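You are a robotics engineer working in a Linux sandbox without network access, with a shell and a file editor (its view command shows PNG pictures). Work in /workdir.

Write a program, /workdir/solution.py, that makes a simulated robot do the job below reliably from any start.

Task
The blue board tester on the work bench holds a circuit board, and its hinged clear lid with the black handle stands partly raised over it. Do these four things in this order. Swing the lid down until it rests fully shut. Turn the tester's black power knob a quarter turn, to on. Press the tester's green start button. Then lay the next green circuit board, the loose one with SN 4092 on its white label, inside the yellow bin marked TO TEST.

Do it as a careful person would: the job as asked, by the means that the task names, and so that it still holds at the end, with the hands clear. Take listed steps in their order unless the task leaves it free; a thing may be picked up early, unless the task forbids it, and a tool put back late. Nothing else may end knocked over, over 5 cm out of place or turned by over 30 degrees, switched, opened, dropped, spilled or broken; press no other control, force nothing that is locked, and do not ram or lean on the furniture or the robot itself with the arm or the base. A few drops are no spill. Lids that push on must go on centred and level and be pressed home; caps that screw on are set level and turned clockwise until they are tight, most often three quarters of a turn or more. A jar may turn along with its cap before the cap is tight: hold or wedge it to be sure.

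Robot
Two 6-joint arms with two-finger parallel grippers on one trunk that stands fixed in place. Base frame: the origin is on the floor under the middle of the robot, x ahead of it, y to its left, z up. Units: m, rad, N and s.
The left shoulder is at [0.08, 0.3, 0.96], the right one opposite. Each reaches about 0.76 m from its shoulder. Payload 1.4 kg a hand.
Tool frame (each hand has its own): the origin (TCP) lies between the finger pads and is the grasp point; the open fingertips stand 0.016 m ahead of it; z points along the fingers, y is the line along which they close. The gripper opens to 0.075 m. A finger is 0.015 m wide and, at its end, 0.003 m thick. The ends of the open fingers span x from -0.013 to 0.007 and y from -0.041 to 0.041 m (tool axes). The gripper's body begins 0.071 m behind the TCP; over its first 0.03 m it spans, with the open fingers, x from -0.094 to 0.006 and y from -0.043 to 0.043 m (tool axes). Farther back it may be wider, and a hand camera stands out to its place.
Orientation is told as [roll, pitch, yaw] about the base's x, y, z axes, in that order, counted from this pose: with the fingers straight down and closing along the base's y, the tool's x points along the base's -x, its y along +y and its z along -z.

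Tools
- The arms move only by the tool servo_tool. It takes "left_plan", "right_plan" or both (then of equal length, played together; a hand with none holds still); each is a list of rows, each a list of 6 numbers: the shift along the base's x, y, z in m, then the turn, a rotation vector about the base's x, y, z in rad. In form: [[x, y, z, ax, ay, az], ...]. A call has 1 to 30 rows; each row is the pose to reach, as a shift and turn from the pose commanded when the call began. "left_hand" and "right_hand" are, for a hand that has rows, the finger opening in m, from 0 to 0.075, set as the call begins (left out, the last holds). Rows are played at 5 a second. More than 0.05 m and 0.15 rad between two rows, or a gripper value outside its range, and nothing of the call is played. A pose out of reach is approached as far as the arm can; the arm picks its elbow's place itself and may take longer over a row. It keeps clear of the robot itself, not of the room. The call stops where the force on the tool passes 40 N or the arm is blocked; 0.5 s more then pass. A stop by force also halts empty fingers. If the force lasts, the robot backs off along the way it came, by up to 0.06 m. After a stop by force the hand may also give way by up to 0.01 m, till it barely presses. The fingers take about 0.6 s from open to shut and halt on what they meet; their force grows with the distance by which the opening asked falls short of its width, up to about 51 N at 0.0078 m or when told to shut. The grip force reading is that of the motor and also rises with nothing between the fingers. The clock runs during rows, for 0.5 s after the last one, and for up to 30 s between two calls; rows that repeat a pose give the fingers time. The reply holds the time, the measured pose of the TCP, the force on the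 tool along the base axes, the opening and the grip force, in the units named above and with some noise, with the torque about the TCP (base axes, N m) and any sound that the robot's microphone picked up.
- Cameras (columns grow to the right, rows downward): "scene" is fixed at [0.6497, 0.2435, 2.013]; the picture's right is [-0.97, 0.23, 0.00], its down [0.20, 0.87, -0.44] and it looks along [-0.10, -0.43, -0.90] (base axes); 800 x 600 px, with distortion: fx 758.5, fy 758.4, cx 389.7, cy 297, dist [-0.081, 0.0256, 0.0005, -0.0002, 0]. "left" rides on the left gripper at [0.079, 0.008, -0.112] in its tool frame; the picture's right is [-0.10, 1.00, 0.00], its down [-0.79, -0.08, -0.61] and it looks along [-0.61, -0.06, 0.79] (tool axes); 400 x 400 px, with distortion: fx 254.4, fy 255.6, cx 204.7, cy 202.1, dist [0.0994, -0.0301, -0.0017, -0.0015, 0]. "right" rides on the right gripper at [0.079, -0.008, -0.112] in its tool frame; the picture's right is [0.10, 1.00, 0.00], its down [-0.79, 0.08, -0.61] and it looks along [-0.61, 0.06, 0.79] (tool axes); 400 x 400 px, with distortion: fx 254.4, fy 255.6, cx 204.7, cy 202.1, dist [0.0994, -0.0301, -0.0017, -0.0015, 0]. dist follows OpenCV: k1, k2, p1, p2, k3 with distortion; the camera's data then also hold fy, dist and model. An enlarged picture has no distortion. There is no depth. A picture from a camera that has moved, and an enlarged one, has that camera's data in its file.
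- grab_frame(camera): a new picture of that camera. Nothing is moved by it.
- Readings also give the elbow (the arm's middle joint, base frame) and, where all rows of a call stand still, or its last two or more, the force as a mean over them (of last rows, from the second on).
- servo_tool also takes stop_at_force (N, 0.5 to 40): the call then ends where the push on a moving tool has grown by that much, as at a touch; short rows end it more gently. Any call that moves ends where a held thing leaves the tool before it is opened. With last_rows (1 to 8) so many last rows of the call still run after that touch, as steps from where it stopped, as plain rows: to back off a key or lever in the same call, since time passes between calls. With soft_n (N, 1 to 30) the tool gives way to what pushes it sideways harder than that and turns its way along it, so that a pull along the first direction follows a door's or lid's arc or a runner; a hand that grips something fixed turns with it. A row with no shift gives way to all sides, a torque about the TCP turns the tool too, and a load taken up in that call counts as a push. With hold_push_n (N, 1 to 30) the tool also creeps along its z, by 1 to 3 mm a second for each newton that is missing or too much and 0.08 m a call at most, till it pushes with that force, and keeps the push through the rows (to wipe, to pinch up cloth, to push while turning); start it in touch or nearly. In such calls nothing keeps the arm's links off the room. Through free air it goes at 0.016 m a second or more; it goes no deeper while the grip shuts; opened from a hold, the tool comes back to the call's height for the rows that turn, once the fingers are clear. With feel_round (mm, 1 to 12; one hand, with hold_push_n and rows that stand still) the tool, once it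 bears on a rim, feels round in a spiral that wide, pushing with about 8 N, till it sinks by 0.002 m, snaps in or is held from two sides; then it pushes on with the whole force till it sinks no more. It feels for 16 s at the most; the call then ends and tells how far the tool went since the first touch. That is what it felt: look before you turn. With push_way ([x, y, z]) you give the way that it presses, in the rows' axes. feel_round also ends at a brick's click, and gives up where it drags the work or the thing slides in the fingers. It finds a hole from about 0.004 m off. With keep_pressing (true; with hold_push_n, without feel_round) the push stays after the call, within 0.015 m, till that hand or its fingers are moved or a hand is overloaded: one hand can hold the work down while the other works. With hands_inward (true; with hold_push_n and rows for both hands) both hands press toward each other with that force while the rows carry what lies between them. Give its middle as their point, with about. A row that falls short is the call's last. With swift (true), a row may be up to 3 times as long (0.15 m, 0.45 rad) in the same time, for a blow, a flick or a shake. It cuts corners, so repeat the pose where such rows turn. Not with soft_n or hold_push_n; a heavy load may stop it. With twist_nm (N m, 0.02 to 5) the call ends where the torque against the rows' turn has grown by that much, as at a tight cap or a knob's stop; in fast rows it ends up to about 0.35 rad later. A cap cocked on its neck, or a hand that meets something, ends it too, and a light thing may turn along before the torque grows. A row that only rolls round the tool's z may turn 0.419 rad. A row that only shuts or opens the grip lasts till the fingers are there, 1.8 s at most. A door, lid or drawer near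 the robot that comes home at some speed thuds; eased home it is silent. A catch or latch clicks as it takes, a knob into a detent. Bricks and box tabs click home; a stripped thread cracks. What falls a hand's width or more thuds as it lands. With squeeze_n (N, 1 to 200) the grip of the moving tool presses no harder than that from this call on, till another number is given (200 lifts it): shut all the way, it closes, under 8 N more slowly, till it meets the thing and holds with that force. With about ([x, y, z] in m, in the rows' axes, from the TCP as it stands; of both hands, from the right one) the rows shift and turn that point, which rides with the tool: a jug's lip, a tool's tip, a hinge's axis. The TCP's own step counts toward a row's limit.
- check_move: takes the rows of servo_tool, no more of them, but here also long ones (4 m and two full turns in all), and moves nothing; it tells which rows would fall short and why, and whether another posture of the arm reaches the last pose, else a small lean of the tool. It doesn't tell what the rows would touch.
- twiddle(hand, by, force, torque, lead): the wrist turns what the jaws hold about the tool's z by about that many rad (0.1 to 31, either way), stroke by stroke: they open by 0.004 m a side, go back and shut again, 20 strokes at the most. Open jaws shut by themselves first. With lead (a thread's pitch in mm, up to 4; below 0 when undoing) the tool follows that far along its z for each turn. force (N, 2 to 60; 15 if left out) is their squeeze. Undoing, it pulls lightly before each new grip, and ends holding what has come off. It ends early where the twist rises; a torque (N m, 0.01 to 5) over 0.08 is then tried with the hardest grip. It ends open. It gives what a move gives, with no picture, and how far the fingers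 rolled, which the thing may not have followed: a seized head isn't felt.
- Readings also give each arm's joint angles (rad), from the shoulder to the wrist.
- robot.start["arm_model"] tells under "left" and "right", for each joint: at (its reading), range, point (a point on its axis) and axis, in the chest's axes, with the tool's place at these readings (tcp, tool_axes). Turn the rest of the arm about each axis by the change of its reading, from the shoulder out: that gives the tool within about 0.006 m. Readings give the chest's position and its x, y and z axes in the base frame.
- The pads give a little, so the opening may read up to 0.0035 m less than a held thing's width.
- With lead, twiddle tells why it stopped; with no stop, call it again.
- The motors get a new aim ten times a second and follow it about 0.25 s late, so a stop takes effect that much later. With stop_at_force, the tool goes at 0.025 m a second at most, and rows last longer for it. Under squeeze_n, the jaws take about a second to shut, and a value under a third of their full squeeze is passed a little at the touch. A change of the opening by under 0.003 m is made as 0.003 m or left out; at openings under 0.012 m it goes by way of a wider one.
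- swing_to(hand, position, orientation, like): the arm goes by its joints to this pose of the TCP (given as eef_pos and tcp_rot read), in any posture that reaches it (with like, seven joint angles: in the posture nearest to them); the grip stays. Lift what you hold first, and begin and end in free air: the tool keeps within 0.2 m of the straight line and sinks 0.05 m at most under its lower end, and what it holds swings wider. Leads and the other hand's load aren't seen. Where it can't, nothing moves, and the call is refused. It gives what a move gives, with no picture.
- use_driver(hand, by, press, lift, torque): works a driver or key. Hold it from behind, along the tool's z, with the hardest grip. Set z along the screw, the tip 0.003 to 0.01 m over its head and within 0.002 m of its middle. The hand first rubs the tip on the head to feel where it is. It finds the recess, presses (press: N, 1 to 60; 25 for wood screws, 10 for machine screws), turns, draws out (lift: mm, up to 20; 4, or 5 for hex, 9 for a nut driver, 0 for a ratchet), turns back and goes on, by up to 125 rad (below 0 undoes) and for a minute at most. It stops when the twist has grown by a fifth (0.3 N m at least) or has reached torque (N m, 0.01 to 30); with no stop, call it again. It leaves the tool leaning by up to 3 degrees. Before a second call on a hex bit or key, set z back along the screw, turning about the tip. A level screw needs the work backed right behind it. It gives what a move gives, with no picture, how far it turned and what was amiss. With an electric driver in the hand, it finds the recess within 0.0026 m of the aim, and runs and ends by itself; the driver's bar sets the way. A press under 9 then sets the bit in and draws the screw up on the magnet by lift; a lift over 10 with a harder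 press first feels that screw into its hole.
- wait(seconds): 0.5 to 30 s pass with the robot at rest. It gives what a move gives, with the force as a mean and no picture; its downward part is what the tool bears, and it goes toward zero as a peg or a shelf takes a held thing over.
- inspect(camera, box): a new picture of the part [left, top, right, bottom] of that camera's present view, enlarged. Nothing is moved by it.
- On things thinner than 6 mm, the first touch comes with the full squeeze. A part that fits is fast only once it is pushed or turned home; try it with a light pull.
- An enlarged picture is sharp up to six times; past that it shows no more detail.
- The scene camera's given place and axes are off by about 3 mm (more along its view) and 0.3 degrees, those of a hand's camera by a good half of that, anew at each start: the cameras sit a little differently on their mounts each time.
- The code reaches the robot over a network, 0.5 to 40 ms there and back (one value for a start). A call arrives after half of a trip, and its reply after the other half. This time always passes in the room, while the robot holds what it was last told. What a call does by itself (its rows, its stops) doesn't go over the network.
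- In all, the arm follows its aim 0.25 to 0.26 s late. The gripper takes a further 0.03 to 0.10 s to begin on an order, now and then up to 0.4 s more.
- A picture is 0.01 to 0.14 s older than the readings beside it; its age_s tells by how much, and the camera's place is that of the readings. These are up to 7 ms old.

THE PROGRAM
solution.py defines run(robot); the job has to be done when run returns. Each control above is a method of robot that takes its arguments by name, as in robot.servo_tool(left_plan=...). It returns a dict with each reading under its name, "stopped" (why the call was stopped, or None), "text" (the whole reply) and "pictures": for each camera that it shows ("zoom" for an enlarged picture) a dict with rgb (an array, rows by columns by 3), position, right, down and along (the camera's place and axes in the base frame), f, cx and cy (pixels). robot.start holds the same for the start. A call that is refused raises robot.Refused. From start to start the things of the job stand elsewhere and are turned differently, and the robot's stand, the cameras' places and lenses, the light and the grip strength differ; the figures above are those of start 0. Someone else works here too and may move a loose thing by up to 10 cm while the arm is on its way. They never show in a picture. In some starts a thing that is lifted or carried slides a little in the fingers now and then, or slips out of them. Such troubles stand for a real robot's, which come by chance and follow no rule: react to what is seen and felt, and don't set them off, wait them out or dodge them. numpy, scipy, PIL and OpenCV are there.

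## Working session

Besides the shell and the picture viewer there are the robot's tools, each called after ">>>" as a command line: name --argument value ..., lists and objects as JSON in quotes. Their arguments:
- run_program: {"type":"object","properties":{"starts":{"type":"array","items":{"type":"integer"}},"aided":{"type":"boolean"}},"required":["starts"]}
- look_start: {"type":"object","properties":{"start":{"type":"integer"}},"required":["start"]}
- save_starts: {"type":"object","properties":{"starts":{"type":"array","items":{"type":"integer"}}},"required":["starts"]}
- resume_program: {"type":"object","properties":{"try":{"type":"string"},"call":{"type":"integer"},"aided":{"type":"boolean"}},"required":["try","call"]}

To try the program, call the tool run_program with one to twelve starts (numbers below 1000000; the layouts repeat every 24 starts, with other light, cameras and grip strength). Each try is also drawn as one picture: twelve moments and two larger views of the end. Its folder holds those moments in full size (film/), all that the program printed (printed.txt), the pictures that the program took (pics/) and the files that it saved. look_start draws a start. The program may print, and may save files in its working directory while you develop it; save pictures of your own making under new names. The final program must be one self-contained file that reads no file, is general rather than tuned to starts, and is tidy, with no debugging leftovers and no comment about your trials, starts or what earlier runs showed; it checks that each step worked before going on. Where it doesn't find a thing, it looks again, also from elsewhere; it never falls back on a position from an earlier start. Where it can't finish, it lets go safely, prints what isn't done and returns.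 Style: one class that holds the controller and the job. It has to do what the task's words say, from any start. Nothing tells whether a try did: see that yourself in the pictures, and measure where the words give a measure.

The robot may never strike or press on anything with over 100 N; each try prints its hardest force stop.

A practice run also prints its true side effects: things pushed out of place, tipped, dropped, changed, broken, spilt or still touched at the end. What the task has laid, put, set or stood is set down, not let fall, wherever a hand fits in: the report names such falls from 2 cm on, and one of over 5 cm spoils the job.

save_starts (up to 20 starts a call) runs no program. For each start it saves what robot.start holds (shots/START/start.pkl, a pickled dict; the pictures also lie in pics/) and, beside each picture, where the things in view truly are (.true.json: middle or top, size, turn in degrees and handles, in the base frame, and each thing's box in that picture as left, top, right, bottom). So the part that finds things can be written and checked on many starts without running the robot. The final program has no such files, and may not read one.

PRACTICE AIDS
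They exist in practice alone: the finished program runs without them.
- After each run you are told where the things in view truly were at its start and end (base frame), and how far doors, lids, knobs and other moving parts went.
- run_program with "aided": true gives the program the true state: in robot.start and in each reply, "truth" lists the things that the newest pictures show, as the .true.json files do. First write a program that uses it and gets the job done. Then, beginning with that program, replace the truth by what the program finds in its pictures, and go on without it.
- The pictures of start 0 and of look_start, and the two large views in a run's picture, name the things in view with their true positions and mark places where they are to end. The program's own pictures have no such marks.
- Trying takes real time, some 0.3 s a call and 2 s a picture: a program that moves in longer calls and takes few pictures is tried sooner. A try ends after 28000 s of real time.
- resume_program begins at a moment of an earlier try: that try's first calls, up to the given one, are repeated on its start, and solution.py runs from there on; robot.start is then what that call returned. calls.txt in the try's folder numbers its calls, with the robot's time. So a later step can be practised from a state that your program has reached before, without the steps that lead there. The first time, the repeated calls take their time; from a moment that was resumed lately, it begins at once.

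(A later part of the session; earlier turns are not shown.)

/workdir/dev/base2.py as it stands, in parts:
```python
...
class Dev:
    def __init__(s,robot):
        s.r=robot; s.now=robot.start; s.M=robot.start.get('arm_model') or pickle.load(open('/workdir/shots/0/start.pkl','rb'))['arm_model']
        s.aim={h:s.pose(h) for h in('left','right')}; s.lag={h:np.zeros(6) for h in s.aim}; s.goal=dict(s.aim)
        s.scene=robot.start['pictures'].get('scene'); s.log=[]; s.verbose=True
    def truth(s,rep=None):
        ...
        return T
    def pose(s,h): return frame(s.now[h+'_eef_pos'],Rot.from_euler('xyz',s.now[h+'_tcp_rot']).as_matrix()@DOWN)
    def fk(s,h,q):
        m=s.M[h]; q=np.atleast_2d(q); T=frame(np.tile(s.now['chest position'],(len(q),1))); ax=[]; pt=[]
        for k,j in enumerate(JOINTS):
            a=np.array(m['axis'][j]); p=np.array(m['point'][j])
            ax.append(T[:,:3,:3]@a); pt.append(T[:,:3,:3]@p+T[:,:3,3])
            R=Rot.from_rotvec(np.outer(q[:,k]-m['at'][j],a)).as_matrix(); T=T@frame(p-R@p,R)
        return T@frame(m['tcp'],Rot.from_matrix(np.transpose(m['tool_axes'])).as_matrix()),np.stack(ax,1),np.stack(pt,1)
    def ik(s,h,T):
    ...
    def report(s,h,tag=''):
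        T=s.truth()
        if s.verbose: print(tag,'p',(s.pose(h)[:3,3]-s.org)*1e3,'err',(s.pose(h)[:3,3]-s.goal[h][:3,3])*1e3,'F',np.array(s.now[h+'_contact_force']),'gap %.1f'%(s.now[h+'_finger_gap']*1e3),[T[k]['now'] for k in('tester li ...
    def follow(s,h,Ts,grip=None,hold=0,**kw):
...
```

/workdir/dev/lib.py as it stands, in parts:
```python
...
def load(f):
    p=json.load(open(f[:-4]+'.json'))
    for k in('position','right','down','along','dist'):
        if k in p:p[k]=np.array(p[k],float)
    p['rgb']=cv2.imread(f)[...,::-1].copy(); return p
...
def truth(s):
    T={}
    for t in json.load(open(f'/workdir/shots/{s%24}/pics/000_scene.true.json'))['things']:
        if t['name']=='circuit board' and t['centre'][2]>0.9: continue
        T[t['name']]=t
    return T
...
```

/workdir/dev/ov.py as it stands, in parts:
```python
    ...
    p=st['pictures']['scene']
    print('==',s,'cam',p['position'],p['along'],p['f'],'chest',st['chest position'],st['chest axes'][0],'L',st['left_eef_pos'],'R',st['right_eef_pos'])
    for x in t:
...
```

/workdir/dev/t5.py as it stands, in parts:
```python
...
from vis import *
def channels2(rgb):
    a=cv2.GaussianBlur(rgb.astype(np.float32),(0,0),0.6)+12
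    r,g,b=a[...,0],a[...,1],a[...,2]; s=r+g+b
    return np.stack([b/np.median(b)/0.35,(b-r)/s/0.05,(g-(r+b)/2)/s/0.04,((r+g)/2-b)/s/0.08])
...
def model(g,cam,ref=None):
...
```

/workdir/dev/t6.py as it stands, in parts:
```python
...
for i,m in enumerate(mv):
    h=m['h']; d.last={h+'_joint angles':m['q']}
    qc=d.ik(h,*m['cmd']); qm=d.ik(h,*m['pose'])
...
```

View /workdir/dev/m.png

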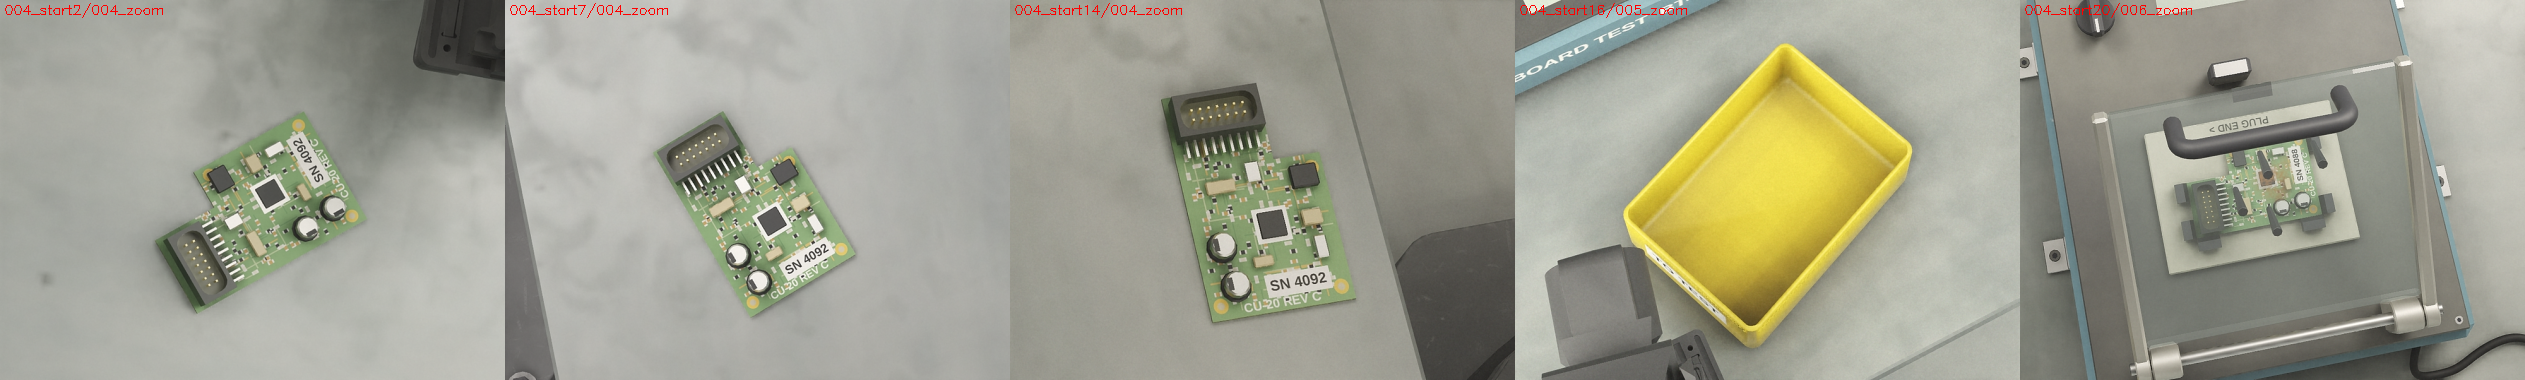

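View /workdir/dev/m2.png

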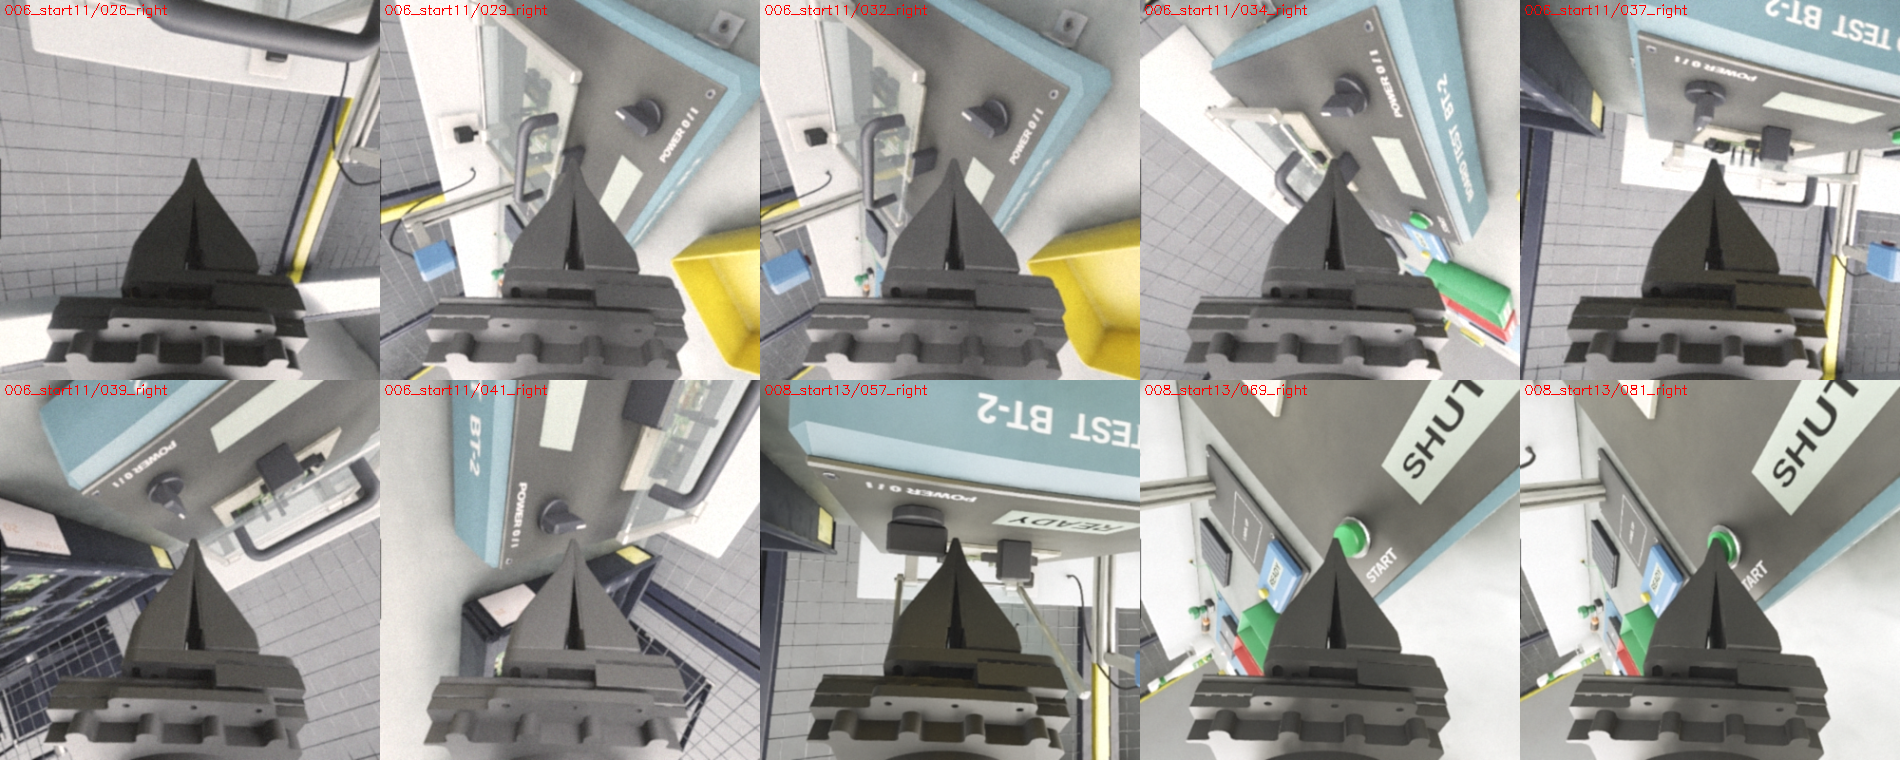

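```bash
mkdir -p /workdir/dev && cd /workdir && cat > dev/main.py <<'EOF'
"""Shut the tester's lid, switch it on, start it, and lay the loose board in the yellow bin.

Things are found by fitting edge models to the pictures: first in the scene camera, then in the
camera of the working hand, which also tells how far that hand truly lies from its readings.
Poses are 4 x 4 matrices. Lengths are in m, and angles in degrees except for the joints.
"""
from itertools import product

import cv2
import numpy as np
from scipy.ndimage import map_coordinates, maximum_filter
from scipy.optimize import least_squares
from scipy.spatial.transform import Rotation

HANDS = ("left", "right")
JOINTS = [0, 1, 3, 4, 5, 6]                       # the entries of the readings that are real joints
FRICTION_LAG = np.array([5, 13, 14, 10, 10, 7]) * 1e-3    # how far each joint trails its command
FINGERS_DOWN = np.diag([-1.0, 1.0, -1.0])
TIP_CORNERS = np.array([[0.007, 0, 0.016], [-0.005, 0, 0.016]])    # tool frame
BENCH_GUESS = 0.88                                # where the search begins; the height is measured

# The tester, from the middle of its top plate, with x toward the hinge.
TESTER_HEIGHT = 0.075
HINGE = np.array([0.135, 0, 0.041])
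HANDLE = np.array([-0.179, 0, 0.039])             # middle of the bar, from the hinge
HANDLE_RADIUS = 0.0065
KNOB = np.array([-0.113, -0.09, 0])
KNOB_TOP = 0.022
BUTTON = np.array([-0.115, 0.09, 0.011])

# The board and the bin, from the middle of their undersides.
BOARD_OUTLINE = np.array([[-29, -46], [29, -46], [29, 14], [10, 14], [10, 46], [-29, 46]]) * 1e-3
CONNECTOR = np.array([-0.0095, 0.035, 0])
CONNECTOR_SIZE = np.array([0.035, 0.018, 0.0132])
BIN_SIZE = np.array([0.16, 0.115, 0.06])
BIN_WALL = 0.003
BIN_FLOOR = 0.004

PALE, BRIGHT, GREEN, YELLOW = range(4)            # the channels that a picture is split into
UNFIT = 10.0                                      # the cost from which a pose is not used


class TesterJob:
    """The controller of both arms, and the job."""

    def __init__(self, robot):
        self.robot = robot
        self.now = robot.start
        self.scene = robot.start["pictures"]["scene"]
        self.random = np.random.default_rng(0)
        self.chains = {hand: self.chain(robot.start["arm_model"][hand]) for hand in HANDS}
        self.models = self.edge_models()
        self.command = {hand: self.reading(hand) for hand in HANDS}
        self.joints = {hand: self.measured_joints(hand) for hand in HANDS}
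        self.lag = {hand: np.zeros(6) for hand in HANDS}
        self.sag = {hand: np.zeros(3) for hand in HANDS}
        self.error = {hand: np.eye(4) for hand in HANDS}
        self.load = dict.fromkeys(HANDS)
        self.parked = set()
        self.clicked = False
        self.bench = BENCH_GUESS
        self.things = {}
        self.lid_angle = 0.0

    # ---------------------------------------------------------------- geometry

    @staticmethod
    def frame(position=(0, 0, 0), rotation=np.eye(3)):
        position, rotation = np.asarray(position, float), np.asarray(rotation, float)
        pose = np.zeros(np.broadcast_shapes(position.shape[:-1], rotation.shape[:-2]) + (4, 4))
        pose[..., :3, :3], pose[..., :3, 3], pose[..., 3, 3] = rotation, position, 1
        return pose

    @staticmethod
    def turn(axes, *angles):
        """Rotation matrices for turns about the named, moving axes; the angles broadcast."""
        angles = np.stack(np.broadcast_arrays(*angles), -1)
        turns = Rotation.from_euler(axes, angles.reshape(-1, len(axes)), degrees=True)
        return turns.as_matrix().reshape(angles.shape[:-1] + (3, 3))

    @staticmethod
    def carry(poses, points):
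        """Points given in the frames of the poses, told in the outer frame."""
        return points @ np.swapaxes(poses[..., :3, :3], -1, -2) + poses[..., None, :3, 3]

    @staticmethod
    def options(*values):
        """Every combination of the values, as one array for each of them."""
        return np.array(list(product(*values)), float).T

    @staticmethod
    def yaw(pose):
        return np.degrees(np.arctan2(pose[1, 0] - pose[0, 1], pose[0, 0] + pose[1, 1]))

    def raised(self, poses, height):
        return self.frame(np.multiply.outer(height, [0, 0, 1])) @ poses

    def tool_at(self, place, point, rotation):
        """The pose with this rotation that brings a point of the tool to a place."""
        return self.frame(place - rotation @ point, rotation)

    def pinch(self, place, rotation, width):
        """The pose that centres the pads over a place and has the lowest tip at its height."""
        pose = self.tool_at(place, [-0.001, 0, 0.01], rotation)
        tips = self.carry(pose, TIP_CORNERS)[..., 2].min(-1) - width / 2 * abs(rotation[..., 2, 1])
        return self.raised(pose, place[2] - tips)

    def lid_pose(self, angle):
        return self.things["tester"] @ self.frame(HINGE, self.turn("Y", angle))

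    # -------------------------------------------------------------- kinematics

    def chain(self, model):
        """An arm's joints as twists in the base frame, with its tool's pose and its limits."""
        chest = self.frame(self.now["chest position"], np.transpose(self.now["chest axes"]))
        points = self.carry(chest, np.array(model["point"])[JOINTS])
        axes = np.array(model["axis"])[JOINTS] @ chest[:3, :3].T
        axes /= np.linalg.norm(axes, axis=1, keepdims=True)
        twists = np.zeros((6, 4, 4))
        twists[:, :3, :3] = np.cross(np.eye(3), axes[:, None])
        twists[:, :3, 3] = np.cross(points, axes)
        tool = Rotation.from_matrix(np.transpose(model["tool_axes"])).as_matrix()
        low, high = np.array(model["range"])[JOINTS].T + [[0.05], [-0.05]]
        low[2] = 0.35                             # keeps the elbow short of straight
        return dict(points=points, axes=axes, twists=twists, low=low, high=high,
                    tool=chest @ self.frame(model["tcp"], tool), at=np.array(model["at"])[JOINTS])

    def forward(self, hand, joints):
        """The tool's poses at rows of joint angles, and their Jacobians."""
        chain = self.chains[hand]
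        poses, axes, points = np.tile(np.eye(4), (len(joints), 1, 1)), [], []
        for index, twist in enumerate(chain["twists"]):
            axes.append(poses[:, :3, :3] @ chain["axes"][index])
            points.append(poses[:, :3, :3] @ chain["points"][index] + poses[:, :3, 3])
            angle = (joints[:, index] - chain["at"][index])[:, None, None]
            poses = poses + poses @ (np.sin(angle) * twist + (1 - np.cos(angle)) * (twist @ twist))
        poses, axes, points = poses @ chain["tool"], np.stack(axes, 1), np.stack(points, 1)
        return poses, np.concatenate([np.cross(axes, poses[:, None, :3, 3] - points), axes], 2)

    def inverse(self, hand, poses):
        """Joint angles for true poses, and how far they miss. Position goes before rotation."""
        chain, error = self.chains[hand], self.error[hand]
        poses = np.reshape(poses, (-1, 4, 4))
        places = poses[:, :3, 3] - error[:3, 3] + self.sag[hand]
        rotations = error[:3, :3].T @ poses[:, :3, :3]
        weights = np.repeat([1, 0.06], 3)
        joints = np.tile([0, 0.4, 1.4, 0.6, 1.57, 0], (len(poses), 1))
        miss, todo = np.zeros(len(poses)), np.arange(len(poses))
        for _ in range(30):
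            reached, slopes = self.forward(hand, joints[todo])
            twist = Rotation.from_matrix(rotations[todo] @ np.swapaxes(reached[:, :3, :3], 1, 2))
            rest = np.c_[places[todo] - reached[:, :3, 3], twist.as_rotvec()] * weights
            miss[todo] = np.linalg.norm(rest, axis=1)
            slopes = slopes * weights
            pull = slopes @ rest[..., None]
            free = np.where(pull[..., 0] > 0, joints[todo] < chain["high"],
                            joints[todo] > chain["low"])[..., None]
            slopes = slopes * free
            step = np.linalg.solve(slopes @ np.swapaxes(slopes, 1, 2) + 1e-4 * np.eye(6),
                                   pull * free)[..., 0]
            size = abs(step).max(1)
            step /= np.maximum(1, size / 0.5)[:, None]
            joints[todo] = np.clip(joints[todo] + step, chain["low"], chain["high"])
            todo = todo[size > 3e-4]
            if not len(todo):
                break
        return joints, miss

    def reading(self, hand):
        rotation = Rotation.from_euler("xyz", self.now[hand + "_tcp_rot"]).as_matrix()
        return self.frame(self.now[hand + "_eef_pos"], rotation @ FINGERS_DOWN)

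    def measured_joints(self, hand):
        return np.array(self.now[hand + "_joint angles"])[JOINTS]

    def corrected(self, hand, poses):
        """Where the tool truly is when the motors read these poses."""
        error = self.error[hand]
        return self.frame(poses[..., :3, 3] + error[:3, 3], error[:3, :3] @ poses[..., :3, :3])

    def tool(self, hand):
        return self.corrected(hand, self.reading(hand))

    def goal(self, hand):
        """The true pose that the hand was last sent to."""
        pose = self.forward(hand, self.joints[hand][None])[0][0]
        return self.frame(-self.sag[hand]) @ self.corrected(hand, pose)

    def gap(self, hand):
        return self.now[hand + "_finger_gap"]

    def bearing(self, hand, place):
        way = place - self.chains[hand]["points"][0]
        return np.degrees(np.arctan2(way[1], way[0]))

    # ---------------------------------------------------------------- planning

    @staticmethod
    def finger_points(gap):
        """Points on the edges of one finger."""
        z = np.linspace(-0.055, 0.016, 11)
        far = np.interp(z, [-0.05, -0.04, -0.02, 0, 0.016], [-0.095, -0.06, -0.038, -0.02, -0.005])
        thick = np.interp(z, [-0.055, -0.02, 0, 0.016], [0.031, 0.013, 0.007, 0.003])
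        return np.vstack([np.c_[x, gap / 2 + y, z]
                          for x in (0 * z + 0.007, far) for y in (0 * z, thick)])

    def clearance(self, hand, poses, gap=None, load=None):
        """The room around the hand at each pose; with a gap or a load, around these too."""
        body = self.options([-0.094, -0.06, -0.03, 0.006], [-0.046, 0, 0.046], [-0.065, -0.09]).T
        camera = self.options([0.072, 0.102], [-0.025, 0.025], [-0.135, -0.105]).T
        points = np.vstack([body, camera, [[0.03, 0, -0.13], [0.05, 0, -0.125]]])
        room = self.carry(poses, points)[..., 2].min(-1) - self.bench
        if gap is not None:
            finger = self.finger_points(gap)
            points = np.vstack([points, finger, finger * [1, -1, 1]])
        points = self.carry(poses, points)
        if load is not None:
            rim = self.edges(BOARD_OUTLINE, 0, 0, 0, 0, 0.02)[:, :3]
            rim = np.vstack([rim, np.c_[BOARD_OUTLINE, np.zeros(len(BOARD_OUTLINE))]])
            points = np.concatenate([points, self.carry(poses @ load, rim)], -2)
        for pose, half in self.obstacles():
            beyond = abs(self.carry(np.linalg.inv(pose), points)) - half
            outside = np.sqrt((np.maximum(beyond, 0) ** 2).sum(-1))
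            room = np.minimum(room, (outside + np.minimum(beyond.max(-1), 0)).min(-1))
        return room

    def obstacles(self):
        """Boxes, as pose and half size: the tester's parts, the row it stands in, the bin's walls."""
        boxes = []
        if "tester" in self.things:
            tester = self.things["tester"]
            boxes += [(tester @ self.frame([0, 0, -0.05]), [0.16, 0.14, 0.05]),
                      (tester @ self.frame([0.1, 0, -0.05]), [0.24, 1.0, 0.045]),
                      (tester @ self.frame(KNOB), [0.018, 0.018, KNOB_TOP]),
                      (tester @ self.frame(BUTTON), [0.013, 0.013, 0.002]),
                      (self.lid_pose(self.lid_angle) @ self.frame([-0.095, 0, 0.015]),
                       [0.095, 0.105, 0.03])]
        if "bin" in self.things:
            for axis, side in product((0, 1), (-1, 1)):
                middle, half = BIN_SIZE * [0, 0, 0.5], BIN_SIZE / 2
                middle[axis], half[axis] = side * (half[axis] - BIN_WALL / 2), BIN_WALL / 2
                boxes.append((self.things["bin"] @ self.frame(middle), half))
        return boxes

    def cost(self, hand, poses, gap=None, load=None):
        """How awkward each pose is: near the joints' limits, out of reach, or short of room."""
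        chain, shape = self.chains[hand], poses.shape[:-2]
        joints, miss = self.inverse(hand, poses)
        margin = np.minimum(joints - chain["low"], chain["high"] - joints)
        cost = 2 * (np.maximum(0, 1 - margin / [0.3, 0.3, 0.6, 0.3, 0.3, 0.3]) ** 2).sum(1)
        cost = (cost + 1500 * miss).reshape(shape)
        near = cost < UNFIT
        if near.any():
            load = None if load is None else np.broadcast_to(load, poses.shape)[near]
            room = self.clearance(hand, poses[near], gap, load)
            cost[near] += 5 * np.maximum(0, 1 - room / 0.025) ** 2 + UNFIT * (room < 0.004)
        return cost

    def choose(self, paths_for, what):
        """The hand and the path that cost least; paths_for gives a hand's paths and penalties."""
        offers = []
        for hand in HANDS:
            paths, penalty = paths_for(hand)
            cost = self.cost(hand, paths).max(1) + penalty
            offers.append((cost.min(), hand, paths[cost.argmin()]))
        cost, hand, path = min(offers, key=lambda offer: offer[0])
        if cost > 2 * UNFIT:
            raise RuntimeError(f"the {what} is out of reach")
        return hand, path

    # ------------------------------------------------------------------ motion

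    def play(self, hand, commands, **settings):
        """Send motor poses to the servo. False if the arm was stopped on the way."""
        for first in range(0, len(commands), 30):
            part, origin = commands[first:first + 30], self.command[hand]
            turns = Rotation.from_matrix(part[:, :3, :3] @ origin[:3, :3].T).as_rotvec()
            rows = np.c_[part[:, :3, 3] - origin[:3, 3], turns]
            self.now = self.robot.servo_tool(**{hand + "_plan": rows.tolist()}, **settings)
            self.clicked |= "click" in str(self.now.get("heard"))
            self.command[hand] = part[-1]
            if self.now["stopped"]:
                self.command[hand] = self.reading(hand)
                self.joints[hand], self.lag[hand] = self.measured_joints(hand), np.zeros(6)
                return False
        return True

    def follow(self, hand, path, pace=1.0, lead=6.0):
        """Play a path of joint angles, leading each joint by what its friction holds back."""
        self.parked.discard(hand)
        path = np.vstack([self.joints[hand], path])
        knots = [self.joints[hand] + self.lag[hand]]
        for before, after in zip(path, path[1:]):
            lag = self.lag[hand] + lead * (after - before)
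            self.lag[hand] = np.clip(lag, -FRICTION_LAG, FRICTION_LAG)
            knots.append(after + self.lag[hand])
        knots = np.array(knots)
        motion = (np.diff(knots, axis=0)[:, None] @ self.forward(hand, knots[1:])[1])[:, 0]
        rows = np.maximum(np.linalg.norm(motion[:, :3], axis=1) / 0.035,
                          np.linalg.norm(motion[:, 3:], axis=1) / 0.11)
        rows = np.r_[0, np.cumsum(rows / pace + 1e-6)]
        times = np.linspace(0, rows[-1], int(rows[-1]) + 2)[1:]
        times = np.r_[times, times[-1]]
        knots = np.stack([np.interp(times, rows, joint) for joint in knots.T], 1)
        self.joints[hand] = path[-1]
        return self.play(hand, self.forward(hand, knots)[0])

    def line(self, hand, pose, pace=1.0, lead=6.0):
        """Move the tool straight to a pose."""
        start, share = self.goal(hand), np.linspace(0, 1, 9)[1:, None]
        twist = Rotation.from_matrix(pose[:3, :3] @ start[:3, :3].T).as_rotvec()
        poses = self.frame(start[:3, 3] + share * (pose - start)[:3, 3],
                           Rotation.from_rotvec(share * twist).as_matrix() @ start[:3, :3])
        return self.follow(hand, self.inverse(hand, poses)[0], pace, lead)

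    def transit(self, hand, pose):
        """Go to a pose by the joints, in as high an arch as the things on the way need."""
        share = np.linspace(0, 1, 40)[:, None]
        straight = self.joints[hand] + share * (self.inverse(hand, pose)[0] - self.joints[hand])
        arch = np.sqrt(share * (1 - share)) * [0, -2, 0, 0, 0, 0]
        paths = [straight + height * arch for height in (0, 0.1, 0.2, 0.35, 0.5)]
        rooms = []
        for path in paths:
            poses = self.corrected(hand, self.forward(hand, path)[0])
            room = self.clearance(hand, poses, self.gap(hand), self.load[hand])
            rooms.append(min(room.min(), 0.04, min(room[0], room[-1]) - 0.005))
        if not self.follow(hand, paths[np.argmax(rooms)]):
            raise RuntimeError("the arm was blocked on its way")

    def settle(self, hand, pose, tolerance=0.002):
        """Shift the command until the soft arm has truly come to the pose. Only in free air."""
        for _ in range(4):
            miss = (pose - self.tool(hand))[:3, 3]
            if np.linalg.norm(miss) < tolerance:
                break
            self.sag[hand] = np.clip(self.sag[hand] + 0.8 * miss, -0.02, 0.02)
            self.line(hand, pose, lead=0)

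    def grip(self, hand, gap, squeeze=200):
        self.play(hand, np.array([self.command[hand]] * 6),
                  **{hand + "_hand": gap, "squeeze_n": squeeze})

    def lift(self, hand, height):
        self.line(hand, self.raised(self.goal(hand), height))

    def park(self, hand, outward=50):
        """Draw a hand back beside its shoulder, out of the scene camera's way."""
        if hand in self.parked:
            return
        shoulder = self.chains[hand]["points"][0]
        heading = self.turn("Z", outward * np.sign(shoulder[1]))
        pose = self.frame(shoulder + heading @ [0.24, 0, 0.1], heading @ self.turn("Y", -15)
                          @ FINGERS_DOWN)
        self.sag[hand] = np.zeros(3)
        self.transit(hand, pose)
        aim = self.command[hand]
        self.now = self.robot.swing_to(
            hand=hand, position=aim[:3, 3].tolist(), like=np.insert(self.joints[hand], 2, 0).tolist(),
            orientation=Rotation.from_matrix(aim[:3, :3] @ FINGERS_DOWN).as_euler("xyz").tolist())
        self.parked.add(hand)

    def make_way(self, hand):
        self.park(HANDS[1 - HANDS.index(hand)])

    # ------------------------------------------------------------------ vision

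    @staticmethod
    def edges(corners, top, low, channel, polarity, step, closed=True):
        """Samples along the outline of a prism whose corners run counter-clockwise.

        A row holds x, y, the heights at which the outline is seen on the far and on the near
        side (nan: hidden there), its direction, the channel, and the sign of the inside in it.
        """
        corners, rows = np.array(corners, float), []
        for start, end in zip(corners, np.roll(corners, -1, 0) if closed else corners[1:]):
            length = np.linalg.norm(end - start)
            count = max(1, round(length / step))
            rows += [[*(start + (index + 0.5) / count * (end - start)), top, low,
                      *((end - start) / length), channel, polarity] for index in range(count)]
        return np.array(rows)

    def edge_models(self):
        def box(x0, x1, y0, y1):
            return [(x1, y1), (x0, y1), (x0, y0), (x1, y0)]

        edges, hidden = self.edges, np.nan
        around = np.linspace(0, 2 * np.pi, 16, endpoint=False)
        button = BUTTON[:2] + 0.011 * np.c_[np.cos(around), np.sin(around)]
        neck = [(0.01, 0.024), (0.01, 0.046), (-0.029, 0.046), (-0.029, 0.024)]
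        half_x, half_y, height = BIN_SIZE * [0.5, 0.5, 1]
        return dict(
            tester=np.vstack([
                edges(box(-0.135, -0.105, -0.0425, 0.0425), 0.0003, 0.0003, PALE, 1, 0.006),
                edges(box(-0.154, 0.1, -0.134, 0.134), -0.001, -0.0035, PALE, -1, 0.012, False),
                edges(box(-0.02, 0.07, -0.07, 0.07), 0.0047, 0.0037, PALE, 1, 0.012, False),
                edges(button, BUTTON[2], 0.006, GREEN, 1, 0.005)]),
            lid=np.vstack([
                edges(box(-0.19, -0.02, 0.095, 0.105), 0.005, -0.005, BRIGHT, 1, 0.01),
                edges(box(-0.19, -0.02, -0.105, -0.095), 0.005, -0.005, BRIGHT, 1, 0.01),
                edges(box(-0.183, -0.175, -0.055, 0.055), 0.0445, 0.0335, BRIGHT, -1, 0.005)]),
            board=np.vstack([
                edges([neck[3], *BOARD_OUTLINE[:4], neck[0]], 0.0016, 0.0008, GREEN, 1, 0.005, False),
                edges(neck, hidden, 0.0008, BRIGHT, -1, 0.005, False),
                edges(box(-0.027, 0.008, 0.026, 0.044), 0.0132, hidden, BRIGHT, -1, 0.005),
                edges(box(-0.0052, 0.0206, -0.0403, -0.0315), 0.0017, 0.0017, PALE, 1, 0.005),
                edges(box(-0.0025, 0.0079, -0.017, -0.0065), 0.0035, 0.003, BRIGHT, -1, 0.005)]),
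            bin=edges(box(-half_x, half_x, -half_y, half_y), height, 0, YELLOW, 1, 0.01))

    def view(self, picture, hand=None):
        """A picture's camera, its colour-balanced channels and the mask of what the hand hides."""
        rgb = cv2.GaussianBlur(picture["rgb"].astype(np.float32), (0, 0), 0.6) + 12
        shares = (rgb / rgb.mean(2, keepdims=True))[::4, ::4].reshape(-1, 3)
        greyness = np.ptp(shares, axis=1)
        rgb /= np.median(shares[greyness <= max(0.25, greyness.min())], axis=0)
        (red, green, blue), total = np.moveaxis(rgb, 2, 0), rgb.sum(2)
        channels = np.stack([blue / np.median(total) / 0.11, green / np.median(total) / 0.11,
                             (green - np.maximum(red, blue)) / total / 0.04,
                             (np.minimum(red, green) - blue) / total / 0.12])
        axes = np.transpose([picture["right"], picture["down"], picture["along"]])
        view = dict(camera=self.frame(picture["position"], axes), channels=channels, hand=hand,
                    focal=np.array([picture["f"], picture.get("fy", picture["f"])]),
                    centre=np.array([picture["cx"], picture["cy"]]),
                    lens=picture.get("dist", np.zeros(5)), mask=np.zeros(total.shape, np.uint8))
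        if hand:
            tool = self.tool(hand)
            view["camera"] = tool @ np.linalg.inv(self.reading(hand)) @ view["camera"]
            finger = self.finger_points(self.gap(hand))
            parts = [finger, finger * [1, -1, 1],
                     self.options([-0.095, 0.008], [-0.055, 0.055], [-0.06, -0.09]).T]
            if self.load[hand] is not None:
                corners = [(x, y, z) for x, y in BOARD_OUTLINE for z in (0, CONNECTOR_SIZE[2])]
                parts.append(self.carry(self.load[hand], np.array(corners)))
            for part in parts:
                pixels = self.project(view, self.carry(tool, part)).astype(np.int32)
                cv2.fillConvexPoly(view["mask"], cv2.convexHull(pixels), 1)
            view["mask"] = cv2.dilate(view["mask"], np.ones((13, 13), np.uint8))
        view["mask"][:3] = view["mask"][-3:] = view["mask"][:, :3] = view["mask"][:, -3:] = 1
        return view

    def snap(self, camera):
        picture = self.robot.grab_frame(camera=camera)["pictures"][camera]
        return self.view(picture, camera if camera in HANDS else None)

    def zoom(self, place, radius):
        """The scene camera's view of the surroundings of a place, enlarged."""
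        whole = self.view(self.scene)
        middle = self.project(whole, place)
        half = radius * whole["focal"] / np.linalg.norm(place - whole["camera"][:3, 3])
        size = np.array(whole["mask"].shape[::-1])
        middle = np.clip(middle, half, size - half)
        box = np.r_[middle - half, middle + half].round().astype(int).tolist()
        return self.view(self.robot.inspect(camera="scene", box=box)["pictures"]["zoom"])

    @staticmethod
    def project(view, points):
        local = (points - view["camera"][:3, 3]) @ view["camera"][:3, :3]
        x, y = np.moveaxis(local[..., :2] / np.maximum(local[..., 2:], 1e-3), -1, 0)
        k1, k2, p1, p2, _ = view["lens"]
        square = np.minimum(x * x + y * y, 1.6)
        gain = 1 + square * (k1 + k2 * square)
        bent = np.stack([x * (gain + 2 * p1 * y + 2 * p2 * x) + p2 * square,
                         y * (gain + 2 * p2 * x + 2 * p1 * y) + p1 * square], -1)
        return np.clip(view["centre"] + view["focal"] * bent, -5000, 5000)

    @staticmethod
    def sample(view, channel, pixels):
        """A channel's values at pixels; nan where the picture doesn't show the room."""
        height, width = view["mask"].shape
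        column = np.clip(np.nan_to_num(pixels[..., 0]) + 0.5, 0, width - 1).astype(int)
        row = np.clip(np.nan_to_num(pixels[..., 1]) + 0.5, 0, height - 1).astype(int)
        return np.where(view["mask"][row, column], np.nan, view["channels"][channel, row, column])

    def outline(self, view, model, poses):
        """A model's visible points, their pixels, and the step in pixels of 1 m to their inside."""
        camera = self.carry(np.linalg.inv(poses), view["camera"][None, :3, 3])
        sight = camera[..., :2] - model[:, :2]
        near = sight[..., 0] * model[:, 5] > sight[..., 1] * model[:, 4]
        points = np.stack(np.broadcast_arrays(
            model[:, 0], model[:, 1], np.where(near, model[:, 3], model[:, 2])), -1)
        pixels = self.project(view, self.carry(poses, points))
        ahead = points + 1e-4 * np.c_[model[:, 4:6], np.zeros(len(model))]
        along = self.project(view, self.carry(poses, ahead)) - pixels
        scale = view["focal"][0] / np.linalg.norm(camera - points, axis=-1)
        scale /= np.linalg.norm(along, axis=-1) + 1e-12
        return points, pixels, along[..., ::-1] * [1, -1] * scale[..., None]

    def contrast(self, view, model, poses, span):
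        """How well the picture shows a model's edges at each pose, from -1 to 1."""
        _, pixels, inward = self.outline(view, model, poses)
        inner, outer = (self.sample(view, model[:, 6].astype(int), pixels + side * span * inward)
                        for side in (1, -1))
        return np.nan_to_num(np.clip((inner - outer) * model[:, 7], -1, 1)).mean(-1)

    def nudge(self, poses, changes, pivot):
        """Poses turned about a pivot and shifted; a change is a rotation vector and a shift."""
        turns = Rotation.from_rotvec(changes[..., :3]).as_matrix()
        return self.frame(pivot + changes[..., 3:], turns) @ self.frame(-pivot) @ poses

    def search(self, view, name):
        """The upright pose on the bench that suits a picture best, starting from colour spots."""
        channel, anchor, size = dict(tester=(GREEN, BUTTON, 0.007),
                                     board=(GREEN, np.array([0, -0.012, 0]), 0.016),
                                     bin=(YELLOW, BIN_SIZE * [0, 0, 0.5], 0.035))[name]
        cell = 0.004
        grid = np.stack(np.meshgrid(np.arange(0.25, 1.0, cell), np.arange(-0.9, 0.9, cell),
                                    self.floor(name) + anchor[2], indexing="ij"), -1)[:, :, 0]
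        pixels = self.project(view, grid)
        colour = np.clip(np.nan_to_num(self.sample(view, channel, pixels)), 0, 2)
        spots = (cv2.GaussianBlur(colour, (0, 0), size / cell)
                 - cv2.GaussianBlur(colour, (0, 0), 2.5 * size / cell))
        if name == "board":
            spots *= self.open_bench(view, grid, pixels)
        spots *= spots == maximum_filter(spots, 7)
        order = np.argsort(-spots, axis=None)[:16 if name == "tester" else 4]
        seeds = np.repeat(grid.reshape(-1, 3)[order], 6000 // len(order), 0)
        poses = self.tool_at(seeds, anchor, self.turn("Z", self.random.uniform(0, 360, len(seeds))))
        spread = np.array([0, 0, 0.1, size / 2, size / 2, 0])
        for span, scale in ((0.008, 1), (0.006, 0.8), (0.004, 0.4), (0.003, 0.2)):
            poses = np.resize(poses, (max(len(poses), 1000), 4, 4))
            changes = self.random.normal(size=(len(poses), 6)) * spread * scale
            poses = self.nudge(poses, changes, self.carry(poses, anchor[None])[:, 0])
            poses = poses[np.argsort(-self.contrast(view, self.models[name], poses, span))[:20]]
        return poses[0]

    def open_bench(self, view, grid, pixels):
        """Which cells lie neither on the tester nor amid something dark, such as the tray."""
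        light = self.sample(view, BRIGHT, pixels)
        seen = np.isfinite(light)
        if not seen.any():
            return seen
        pale = np.nan_to_num(light) > 0.5 * np.percentile(light[seen], 80)
        share = cv2.GaussianBlur(np.where(seen, pale, 0.7), (0, 0), 10)
        on_tester = abs(self.carry(np.linalg.inv(self.things["tester"]), grid))[..., :2] < 0.14
        return (share > 0.55) & ~on_tester.all(-1)

    def refine(self, view, model, guess, pivot, doubt):
        """Fit a model near a guess. Gives the pose and the shares of its edges seen and matched."""
        changes = np.zeros((1, 6))
        for span, scale in ((0.006, 1), (0.005, 0.5), (0.004, 0.3), (0.003, 0.2), (0.002, 0.1)):
            changes = np.resize(changes, (800, 6))
            changes[12:] += self.random.normal(size=(788, 6)) * doubt * scale
            score = self.contrast(view, model, self.nudge(guess, changes, pivot), span)
            changes = changes[np.argsort(0.004 * ((changes / doubt) ** 2).sum(1) - score)[:12]]
        change = changes[0]
        for reach in (6, 4, 3, 2):
            points, pixels, inward = self.outline(view, model, self.nudge(guess, change, pivot))
            seen = np.isfinite(self.sample(view, 0, pixels))
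            normals = inward[seen] / (np.linalg.norm(inward[seen], axis=1, keepdims=True) + 1e-9)
            found, strong = self.nearest_edges(view, model[seen], pixels[seen], normals, reach)

            def misfit(change):
                places = self.carry(self.nudge(guess, change, pivot), points[seen][strong])
                off = ((self.project(view, places) - found[strong]) * normals[strong]).sum(1)
                return np.r_[np.arctan(off / (reach / 2)) * reach / 2, change / doubt]

            fit = least_squares(misfit, change, x_scale=doubt)
            change = fit.x
        matched = (abs(fit.fun[:-6]) < 0.9).sum()
        return self.nudge(guess, change, pivot), seen.mean(), matched / max(seen.sum(), 1)

    @staticmethod
    def nearest_edges(view, model, pixels, normals, reach):
        """The best edge within reach along each normal, and whether it is a clear one."""
        steps = np.arange(-reach - 1.5, reach + 1.6, 0.5)
        strips = (pixels[:, None, None] + steps[:, None, None] * normals[:, None, None]
                  + np.array([[-1], [0], [1]]) * (normals[:, ::-1] * [1, -1])[:, None, None])
        channel = np.broadcast_to(model[:, 6, None, None], strips.shape[:3])
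        values = map_coordinates(view["channels"], [channel, strips[..., 1], strips[..., 0]],
                                 order=1, mode="nearest").mean(2)
        slopes, steps = (values[:, 4:] - values[:, :-4]) * model[:, 7:], steps[2:-2]
        best = np.clip((slopes * np.exp(-0.5 * (steps / reach) ** 2)).argmax(1), 1, len(steps) - 2)
        before, peak, after = (slopes[np.arange(len(best)), best + side] for side in (-1, 0, 1))
        between = np.clip(0.5 * (before - after) / np.minimum(before - 2 * peak + after, -1e-6), -1, 1)
        return pixels + (steps[best] + 0.5 * between)[:, None] * normals, peak > 0.15

    def floor(self, name):
        return self.bench + (TESTER_HEIGHT if name == "tester" else 0)

    def upright(self, name, pose):
        return self.frame([*pose[:2, 3], self.floor(name)], self.turn("Z", self.yaw(pose)))
EOF
cat > dev/off.py <<'EOF'
import sys,pickle,time,numpy as np,cv2,importlib
sys.path.insert(0,'/workdir/dev')
from lib import load,truth
import main
from main import *
np.set_printoptions(precision=1,suppress=True,linewidth=170,floatmode='fixed')
class Fake:
    Refused=Exception
    def __init__(s,n): s.start=pickle.load(open(f'/workdir/shots/{n%24}/start.pkl','rb'))
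def true_things(J,s):
    T=truth(s); b=T['circuit board']; k=T['to test bin']
    return dict(tester=J.frame([.76,T['tester lid']['centre'][1],.955]),board=J.frame([*b['centre'][:2],.88],J.turn('Z',b['yaw'])),bin=J.frame([*k['centre'][:2],.88],J.turn('Z',k['yaw'])))
def draw(J,rgb,view,model,pose,k=2,im=None,col=(0,0,255)):
    if im is None:
        im=rgb[...,::-1].copy(); im[view['mask']>0,0]=120; im=cv2.resize(im,None,fx=k,fy=k,interpolation=cv2.INTER_CUBIC)
    for u in J.outline(view,model,pose)[1]:
        if np.isfinite(u).all(): cv2.circle(im,tuple((((u+.5)*k-.5)*16).astype(int).tolist()),20,col,-1,cv2.LINE_AA,4)
    return im
EOF
cat > dev/v1.py <<'EOF'
from off import *
for s in range(24):
    J=TesterJob(Fake(s)); TT=true_things(J,s); v=J.view(J.scene); out=f'{s:2d}'; t0=time.time()
    for name in('tester','board','bin'):
        g=J.search(v,name); sc=J.contrast(v,J.models[name],g,.003)
        p,seen,m=J.refine(v,J.models[name],g,g[:3,3],np.array([.003,.003,.03,.004,.004,.002]))
        J.things[name]=J.upright(name,p); dy=(J.yaw(p)-J.yaw(TT[name])+180)%360-180
        if name=='bin': dy=(dy+90)%180-90
        out+=f' | {name} {(p-TT[name])[:3,3]*1e3} {dy:.1f} sc {sc:.2f} s {seen:.2f} m {m:.2f}'
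    print(out,'%.1fs'%(time.time()-t0))
EOF
cd dev && python3 v1.py
```

```text
 0 | tester [ 3.8  1.2 -0.1] 0.1 sc 0.81 s 1.00 m 0.90 | board [ 369.0 -605.6    0.9] 33.1 sc 0.44 s 0.78 m 0.48 | bin [ 3.9 -0.3 -1.9] -1.1 sc 0.99 s 1.00 m 0.75 1.4s
 1 | tester [ 3.6 -3.3  4.6] 0.2 sc 0.93 s 1.00 m 0.97 | board [ 191.5 -645.8    0.6] 72.1 sc 0.45 s 0.86 m 0.54 | bin [ 3.9 -6.7 -0.7] -0.7 sc 1.00 s 1.00 m 0.98 1.4s
 2 | tester [9.2 0.4 2.6] 0.1 sc 0.83 s 1.00 m 0.91 | board [168.3 263.4  -0.1] -61.9 sc 0.33 s 0.86 m 0.31 | bin [10.3 -1.7 -1.6] 0.4 sc 0.97 s 1.00 m 0.79 1.5s
 3 | tester [-0.2 -2.2  0.1] -0.1 sc 0.81 s 1.00 m 0.85 | board [-0.1 -1.6  0.2] 1.0 sc 0.67 s 0.86 m 0.97 | bin [ 1.1 -2.0 -2.7] -0.3 sc 0.97 s 1.00 m 0.77 1.3s
 4 | tester [  2.7 -11.1   1.8] -0.1 sc 0.88 s 1.00 m 0.95 | board [ 186.2 -595.3    0.3] 26.0 sc 0.49 s 0.86 m 0.47 | bin [  3.2 -12.1  -1.2] -0.5 sc 0.91 s 1.00 m 0.70 1.4s
 5 | tester [ 5.2 -0.0 -0.2] 0.1 sc 0.98 s 1.00 m 1.00 | board [203.1 527.0   0.3] -32.9 sc 0.30 s 0.78 m 0.28 | bin [ 6.6 -1.9 -1.7] 0.3 sc 0.89 s 1.00 m 0.84 1.3s
 6 | tester [ 3.5  3.9 -1.4] 0.5 sc 0.88 s 1.00 m 0.96 | board [3.0 1.9 0.5] 0.7 sc 0.66 s 0.85 m 0.98 | bin [ 5.7  2.6 -1.7] -0.4 sc 0.91 s 1.00 m 0.89 1.2s
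 7 | tester [-5.2 -2.4 -1.5] 0.1 sc 0.95 s 1.00 m 0.99 | board [189.3 470.2   0.0] 140.6 sc 0.36 s 0.86 m 0.39 | bin [-4.0 -3.5 -2.9] -0.6 sc 1.00 s 1.00 m 0.96 1.3s
 8 | tester [ 4.8 -1.4  0.3] 0.2 sc 0.79 s 1.00 m 0.95 | board [140.6 190.6  -0.0] -129.7 sc 0.34 s 0.86 m 0.38 | bin [-0.0 -2.5 -1.6] 1.1 sc 0.91 s 1.00 m 0.77 1.3s
 9 | tester [-5.5  4.8  0.2] 0.1 sc 0.80 s 1.00 m 0.95 | board [324.1 631.9  -0.5] 105.9 sc 0.35 s 0.86 m 0.31 | bin [-3.6  6.6 -1.9] 0.6 sc 0.86 s 1.00 m 0.73 1.2s
10 | tester [-4.1  8.4 -2.1] 0.0 sc 0.89 s 1.00 m 0.97 | board [ 272.1 -787.5    1.0] 114.0 sc 0.51 s 0.81 m 0.63 | bin [-1.4 10.1 -1.4] 0.4 sc 0.98 s 1.00 m 0.79 1.2s
11 | tester [-5.6  2.0  4.6] 0.2 sc 0.68 s 1.00 m 0.83 | board [ 89.1 330.2  -0.3] -38.7 sc 0.31 s 0.86 m 0.26 | bin [-7.9  1.2 -3.0] 0.8 sc 0.97 s 1.00 m 0.95 1.3s
12 | tester [ 2.7  2.5 -1.3] -0.0 sc 0.93 s 1.00 m 0.98 | board [262.5 730.3   0.1] -115.7 sc 0.35 s 0.86 m 0.37 | bin [3.5 2.2 0.6] 0.6 sc 0.98 s 1.00 m 0.98 1.4s
13 | tester [-1.0 -9.0  2.5] 0.2 sc 0.85 s 1.00 m 0.94 | board [ 527.8 -600.8    0.4] 120.9 sc 0.48 s 0.78 m 0.59 | bin [ -2.1 -12.7  -0.6] -0.6 sc 1.00 s 1.00 m 0.84 1.7s
14 | tester [1.0 0.4 1.4] -0.1 sc 0.86 s 1.00 m 0.97 | board [1.3 1.4 0.1] 0.5 sc 0.62 s 0.78 m 0.98 | bin [-0.0 -1.3 -2.4] -0.1 sc 0.90 s 1.00 m 0.75 1.6s
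15 | tester [-0.6  3.4 -2.7] 0.0 sc 0.87 s 1.00 m 0.97 | board [ 304.3 -666.8    0.4] -135.7 sc 0.47 s 0.78 m 0.53 | bin [ 1.8  5.2 -1.8] -0.0 sc 0.93 s 1.00 m 0.95 1.4s
16 | tester [-2.0  1.7 -0.5] 0.1 sc 0.95 s 1.00 m 0.98 | board [ 449.0 -699.0    0.6] 117.7 sc 0.53 s 0.78 m 0.72 | bin [-0.3  0.4 -2.2] 0.1 sc 0.90 s 1.00 m 0.82 1.2s
17 | tester [ 4.2  2.9 -1.0] -0.1 sc 0.88 s 1.00 m 0.95 | board [ 234.8 -669.2    0.6] -37.7 sc 0.49 s 0.78 m 0.57 | bin [ 6.9  4.1 -1.5] 0.2 sc 0.95 s 1.00 m 0.98 1.2s
18 | tester [ 0.2 -5.1  0.2] -0.2 sc 0.88 s 1.00 m 0.96 | board [246.1 170.7  -0.1] -1.3 sc 0.35 s 0.78 m 0.44 | bin [ 1.4 -3.1 -1.5] -0.8 sc 0.98 s 1.00 m 0.77 1.4s
19 | tester [ 1.4 -5.6  2.9] -0.1 sc 0.79 s 1.00 m 0.96 | board [ 371.2 -270.4    0.8] 50.0 sc 0.41 s 0.78 m 0.49 | bin [ 0.5 -4.8 -2.3] -0.3 sc 0.97 s 1.00 m 0.93 1.2s
20 | tester [ 1.0 -3.3  0.5] 0.1 sc 0.75 s 1.00 m 0.89 | board [184.4 463.1   0.1] 162.6 sc 0.31 s 0.86 m 0.27 | bin [ 3.0 -2.1 -2.9] 0.4 sc 0.93 s 1.00 m 0.71 1.4s
21 | tester [ 0.1 -9.0  2.4] -0.3 sc 0.77 s 1.00 m 0.92 | board [ 228.1 -558.5    0.4] 101.2 sc 0.39 s 0.64 m 0.66 | bin [-2.0 -6.6 -2.8] -0.7 sc 0.84 s 1.00 m 0.79 1.6s
22 | tester [-5.2 -5.3  0.8] -0.1 sc 0.77 s 1.00 m 0.85 | board [-4.6 -4.1  0.5] -0.0 sc 0.60 s 0.78 m 0.91 | bin [-7.5 -6.5 -2.8] -0.3 sc 0.99 s 1.00 m 0.82 1.2s
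23 | tester [4.2 0.5 2.9] -0.3 sc 0.86 s 1.00 m 0.94 | board [5.5 1.4 0.7] 0.3 sc 0.60 s 0.78 m 0.91 | bin [ 3.6  0.0 -1.1] 0.1 sc 0.96 s 1.00 m 0.98 1.0s
```

```bash
cd /workdir/dev && cat > v2.py <<'EOF'
from off import *
rows=[]
for s in (0,2,4,13,16,21):
    J=TesterJob(Fake(s)); TT=true_things(J,s); v=J.view(J.scene); J.things=TT
    cell=.004; grid=np.stack(np.meshgrid(np.arange(0.25,1.0,cell),np.arange(-.9,.9,cell),.88,indexing='ij'),-1)[:,:,0]
    px=J.project(v,grid); c=np.clip(np.nan_to_num(J.sample(v,GREEN,px)),0,2); l=np.nan_to_num(J.sample(v,BRIGHT,px))
    ob=J.open_bench(v,grid,px); sp=cv2.GaussianBlur(c,(0,0),4)-cv2.GaussianBlur(c,(0,0),10)
    rows.append(np.hstack([l*50,c*127,ob*255,np.clip(sp*400,0,255)]))
cv2.imwrite('m.png',np.clip(np.vstack(rows),0,255).astype(np.uint8))
EOF
python3 v2.py
```

```text
(no output)
```

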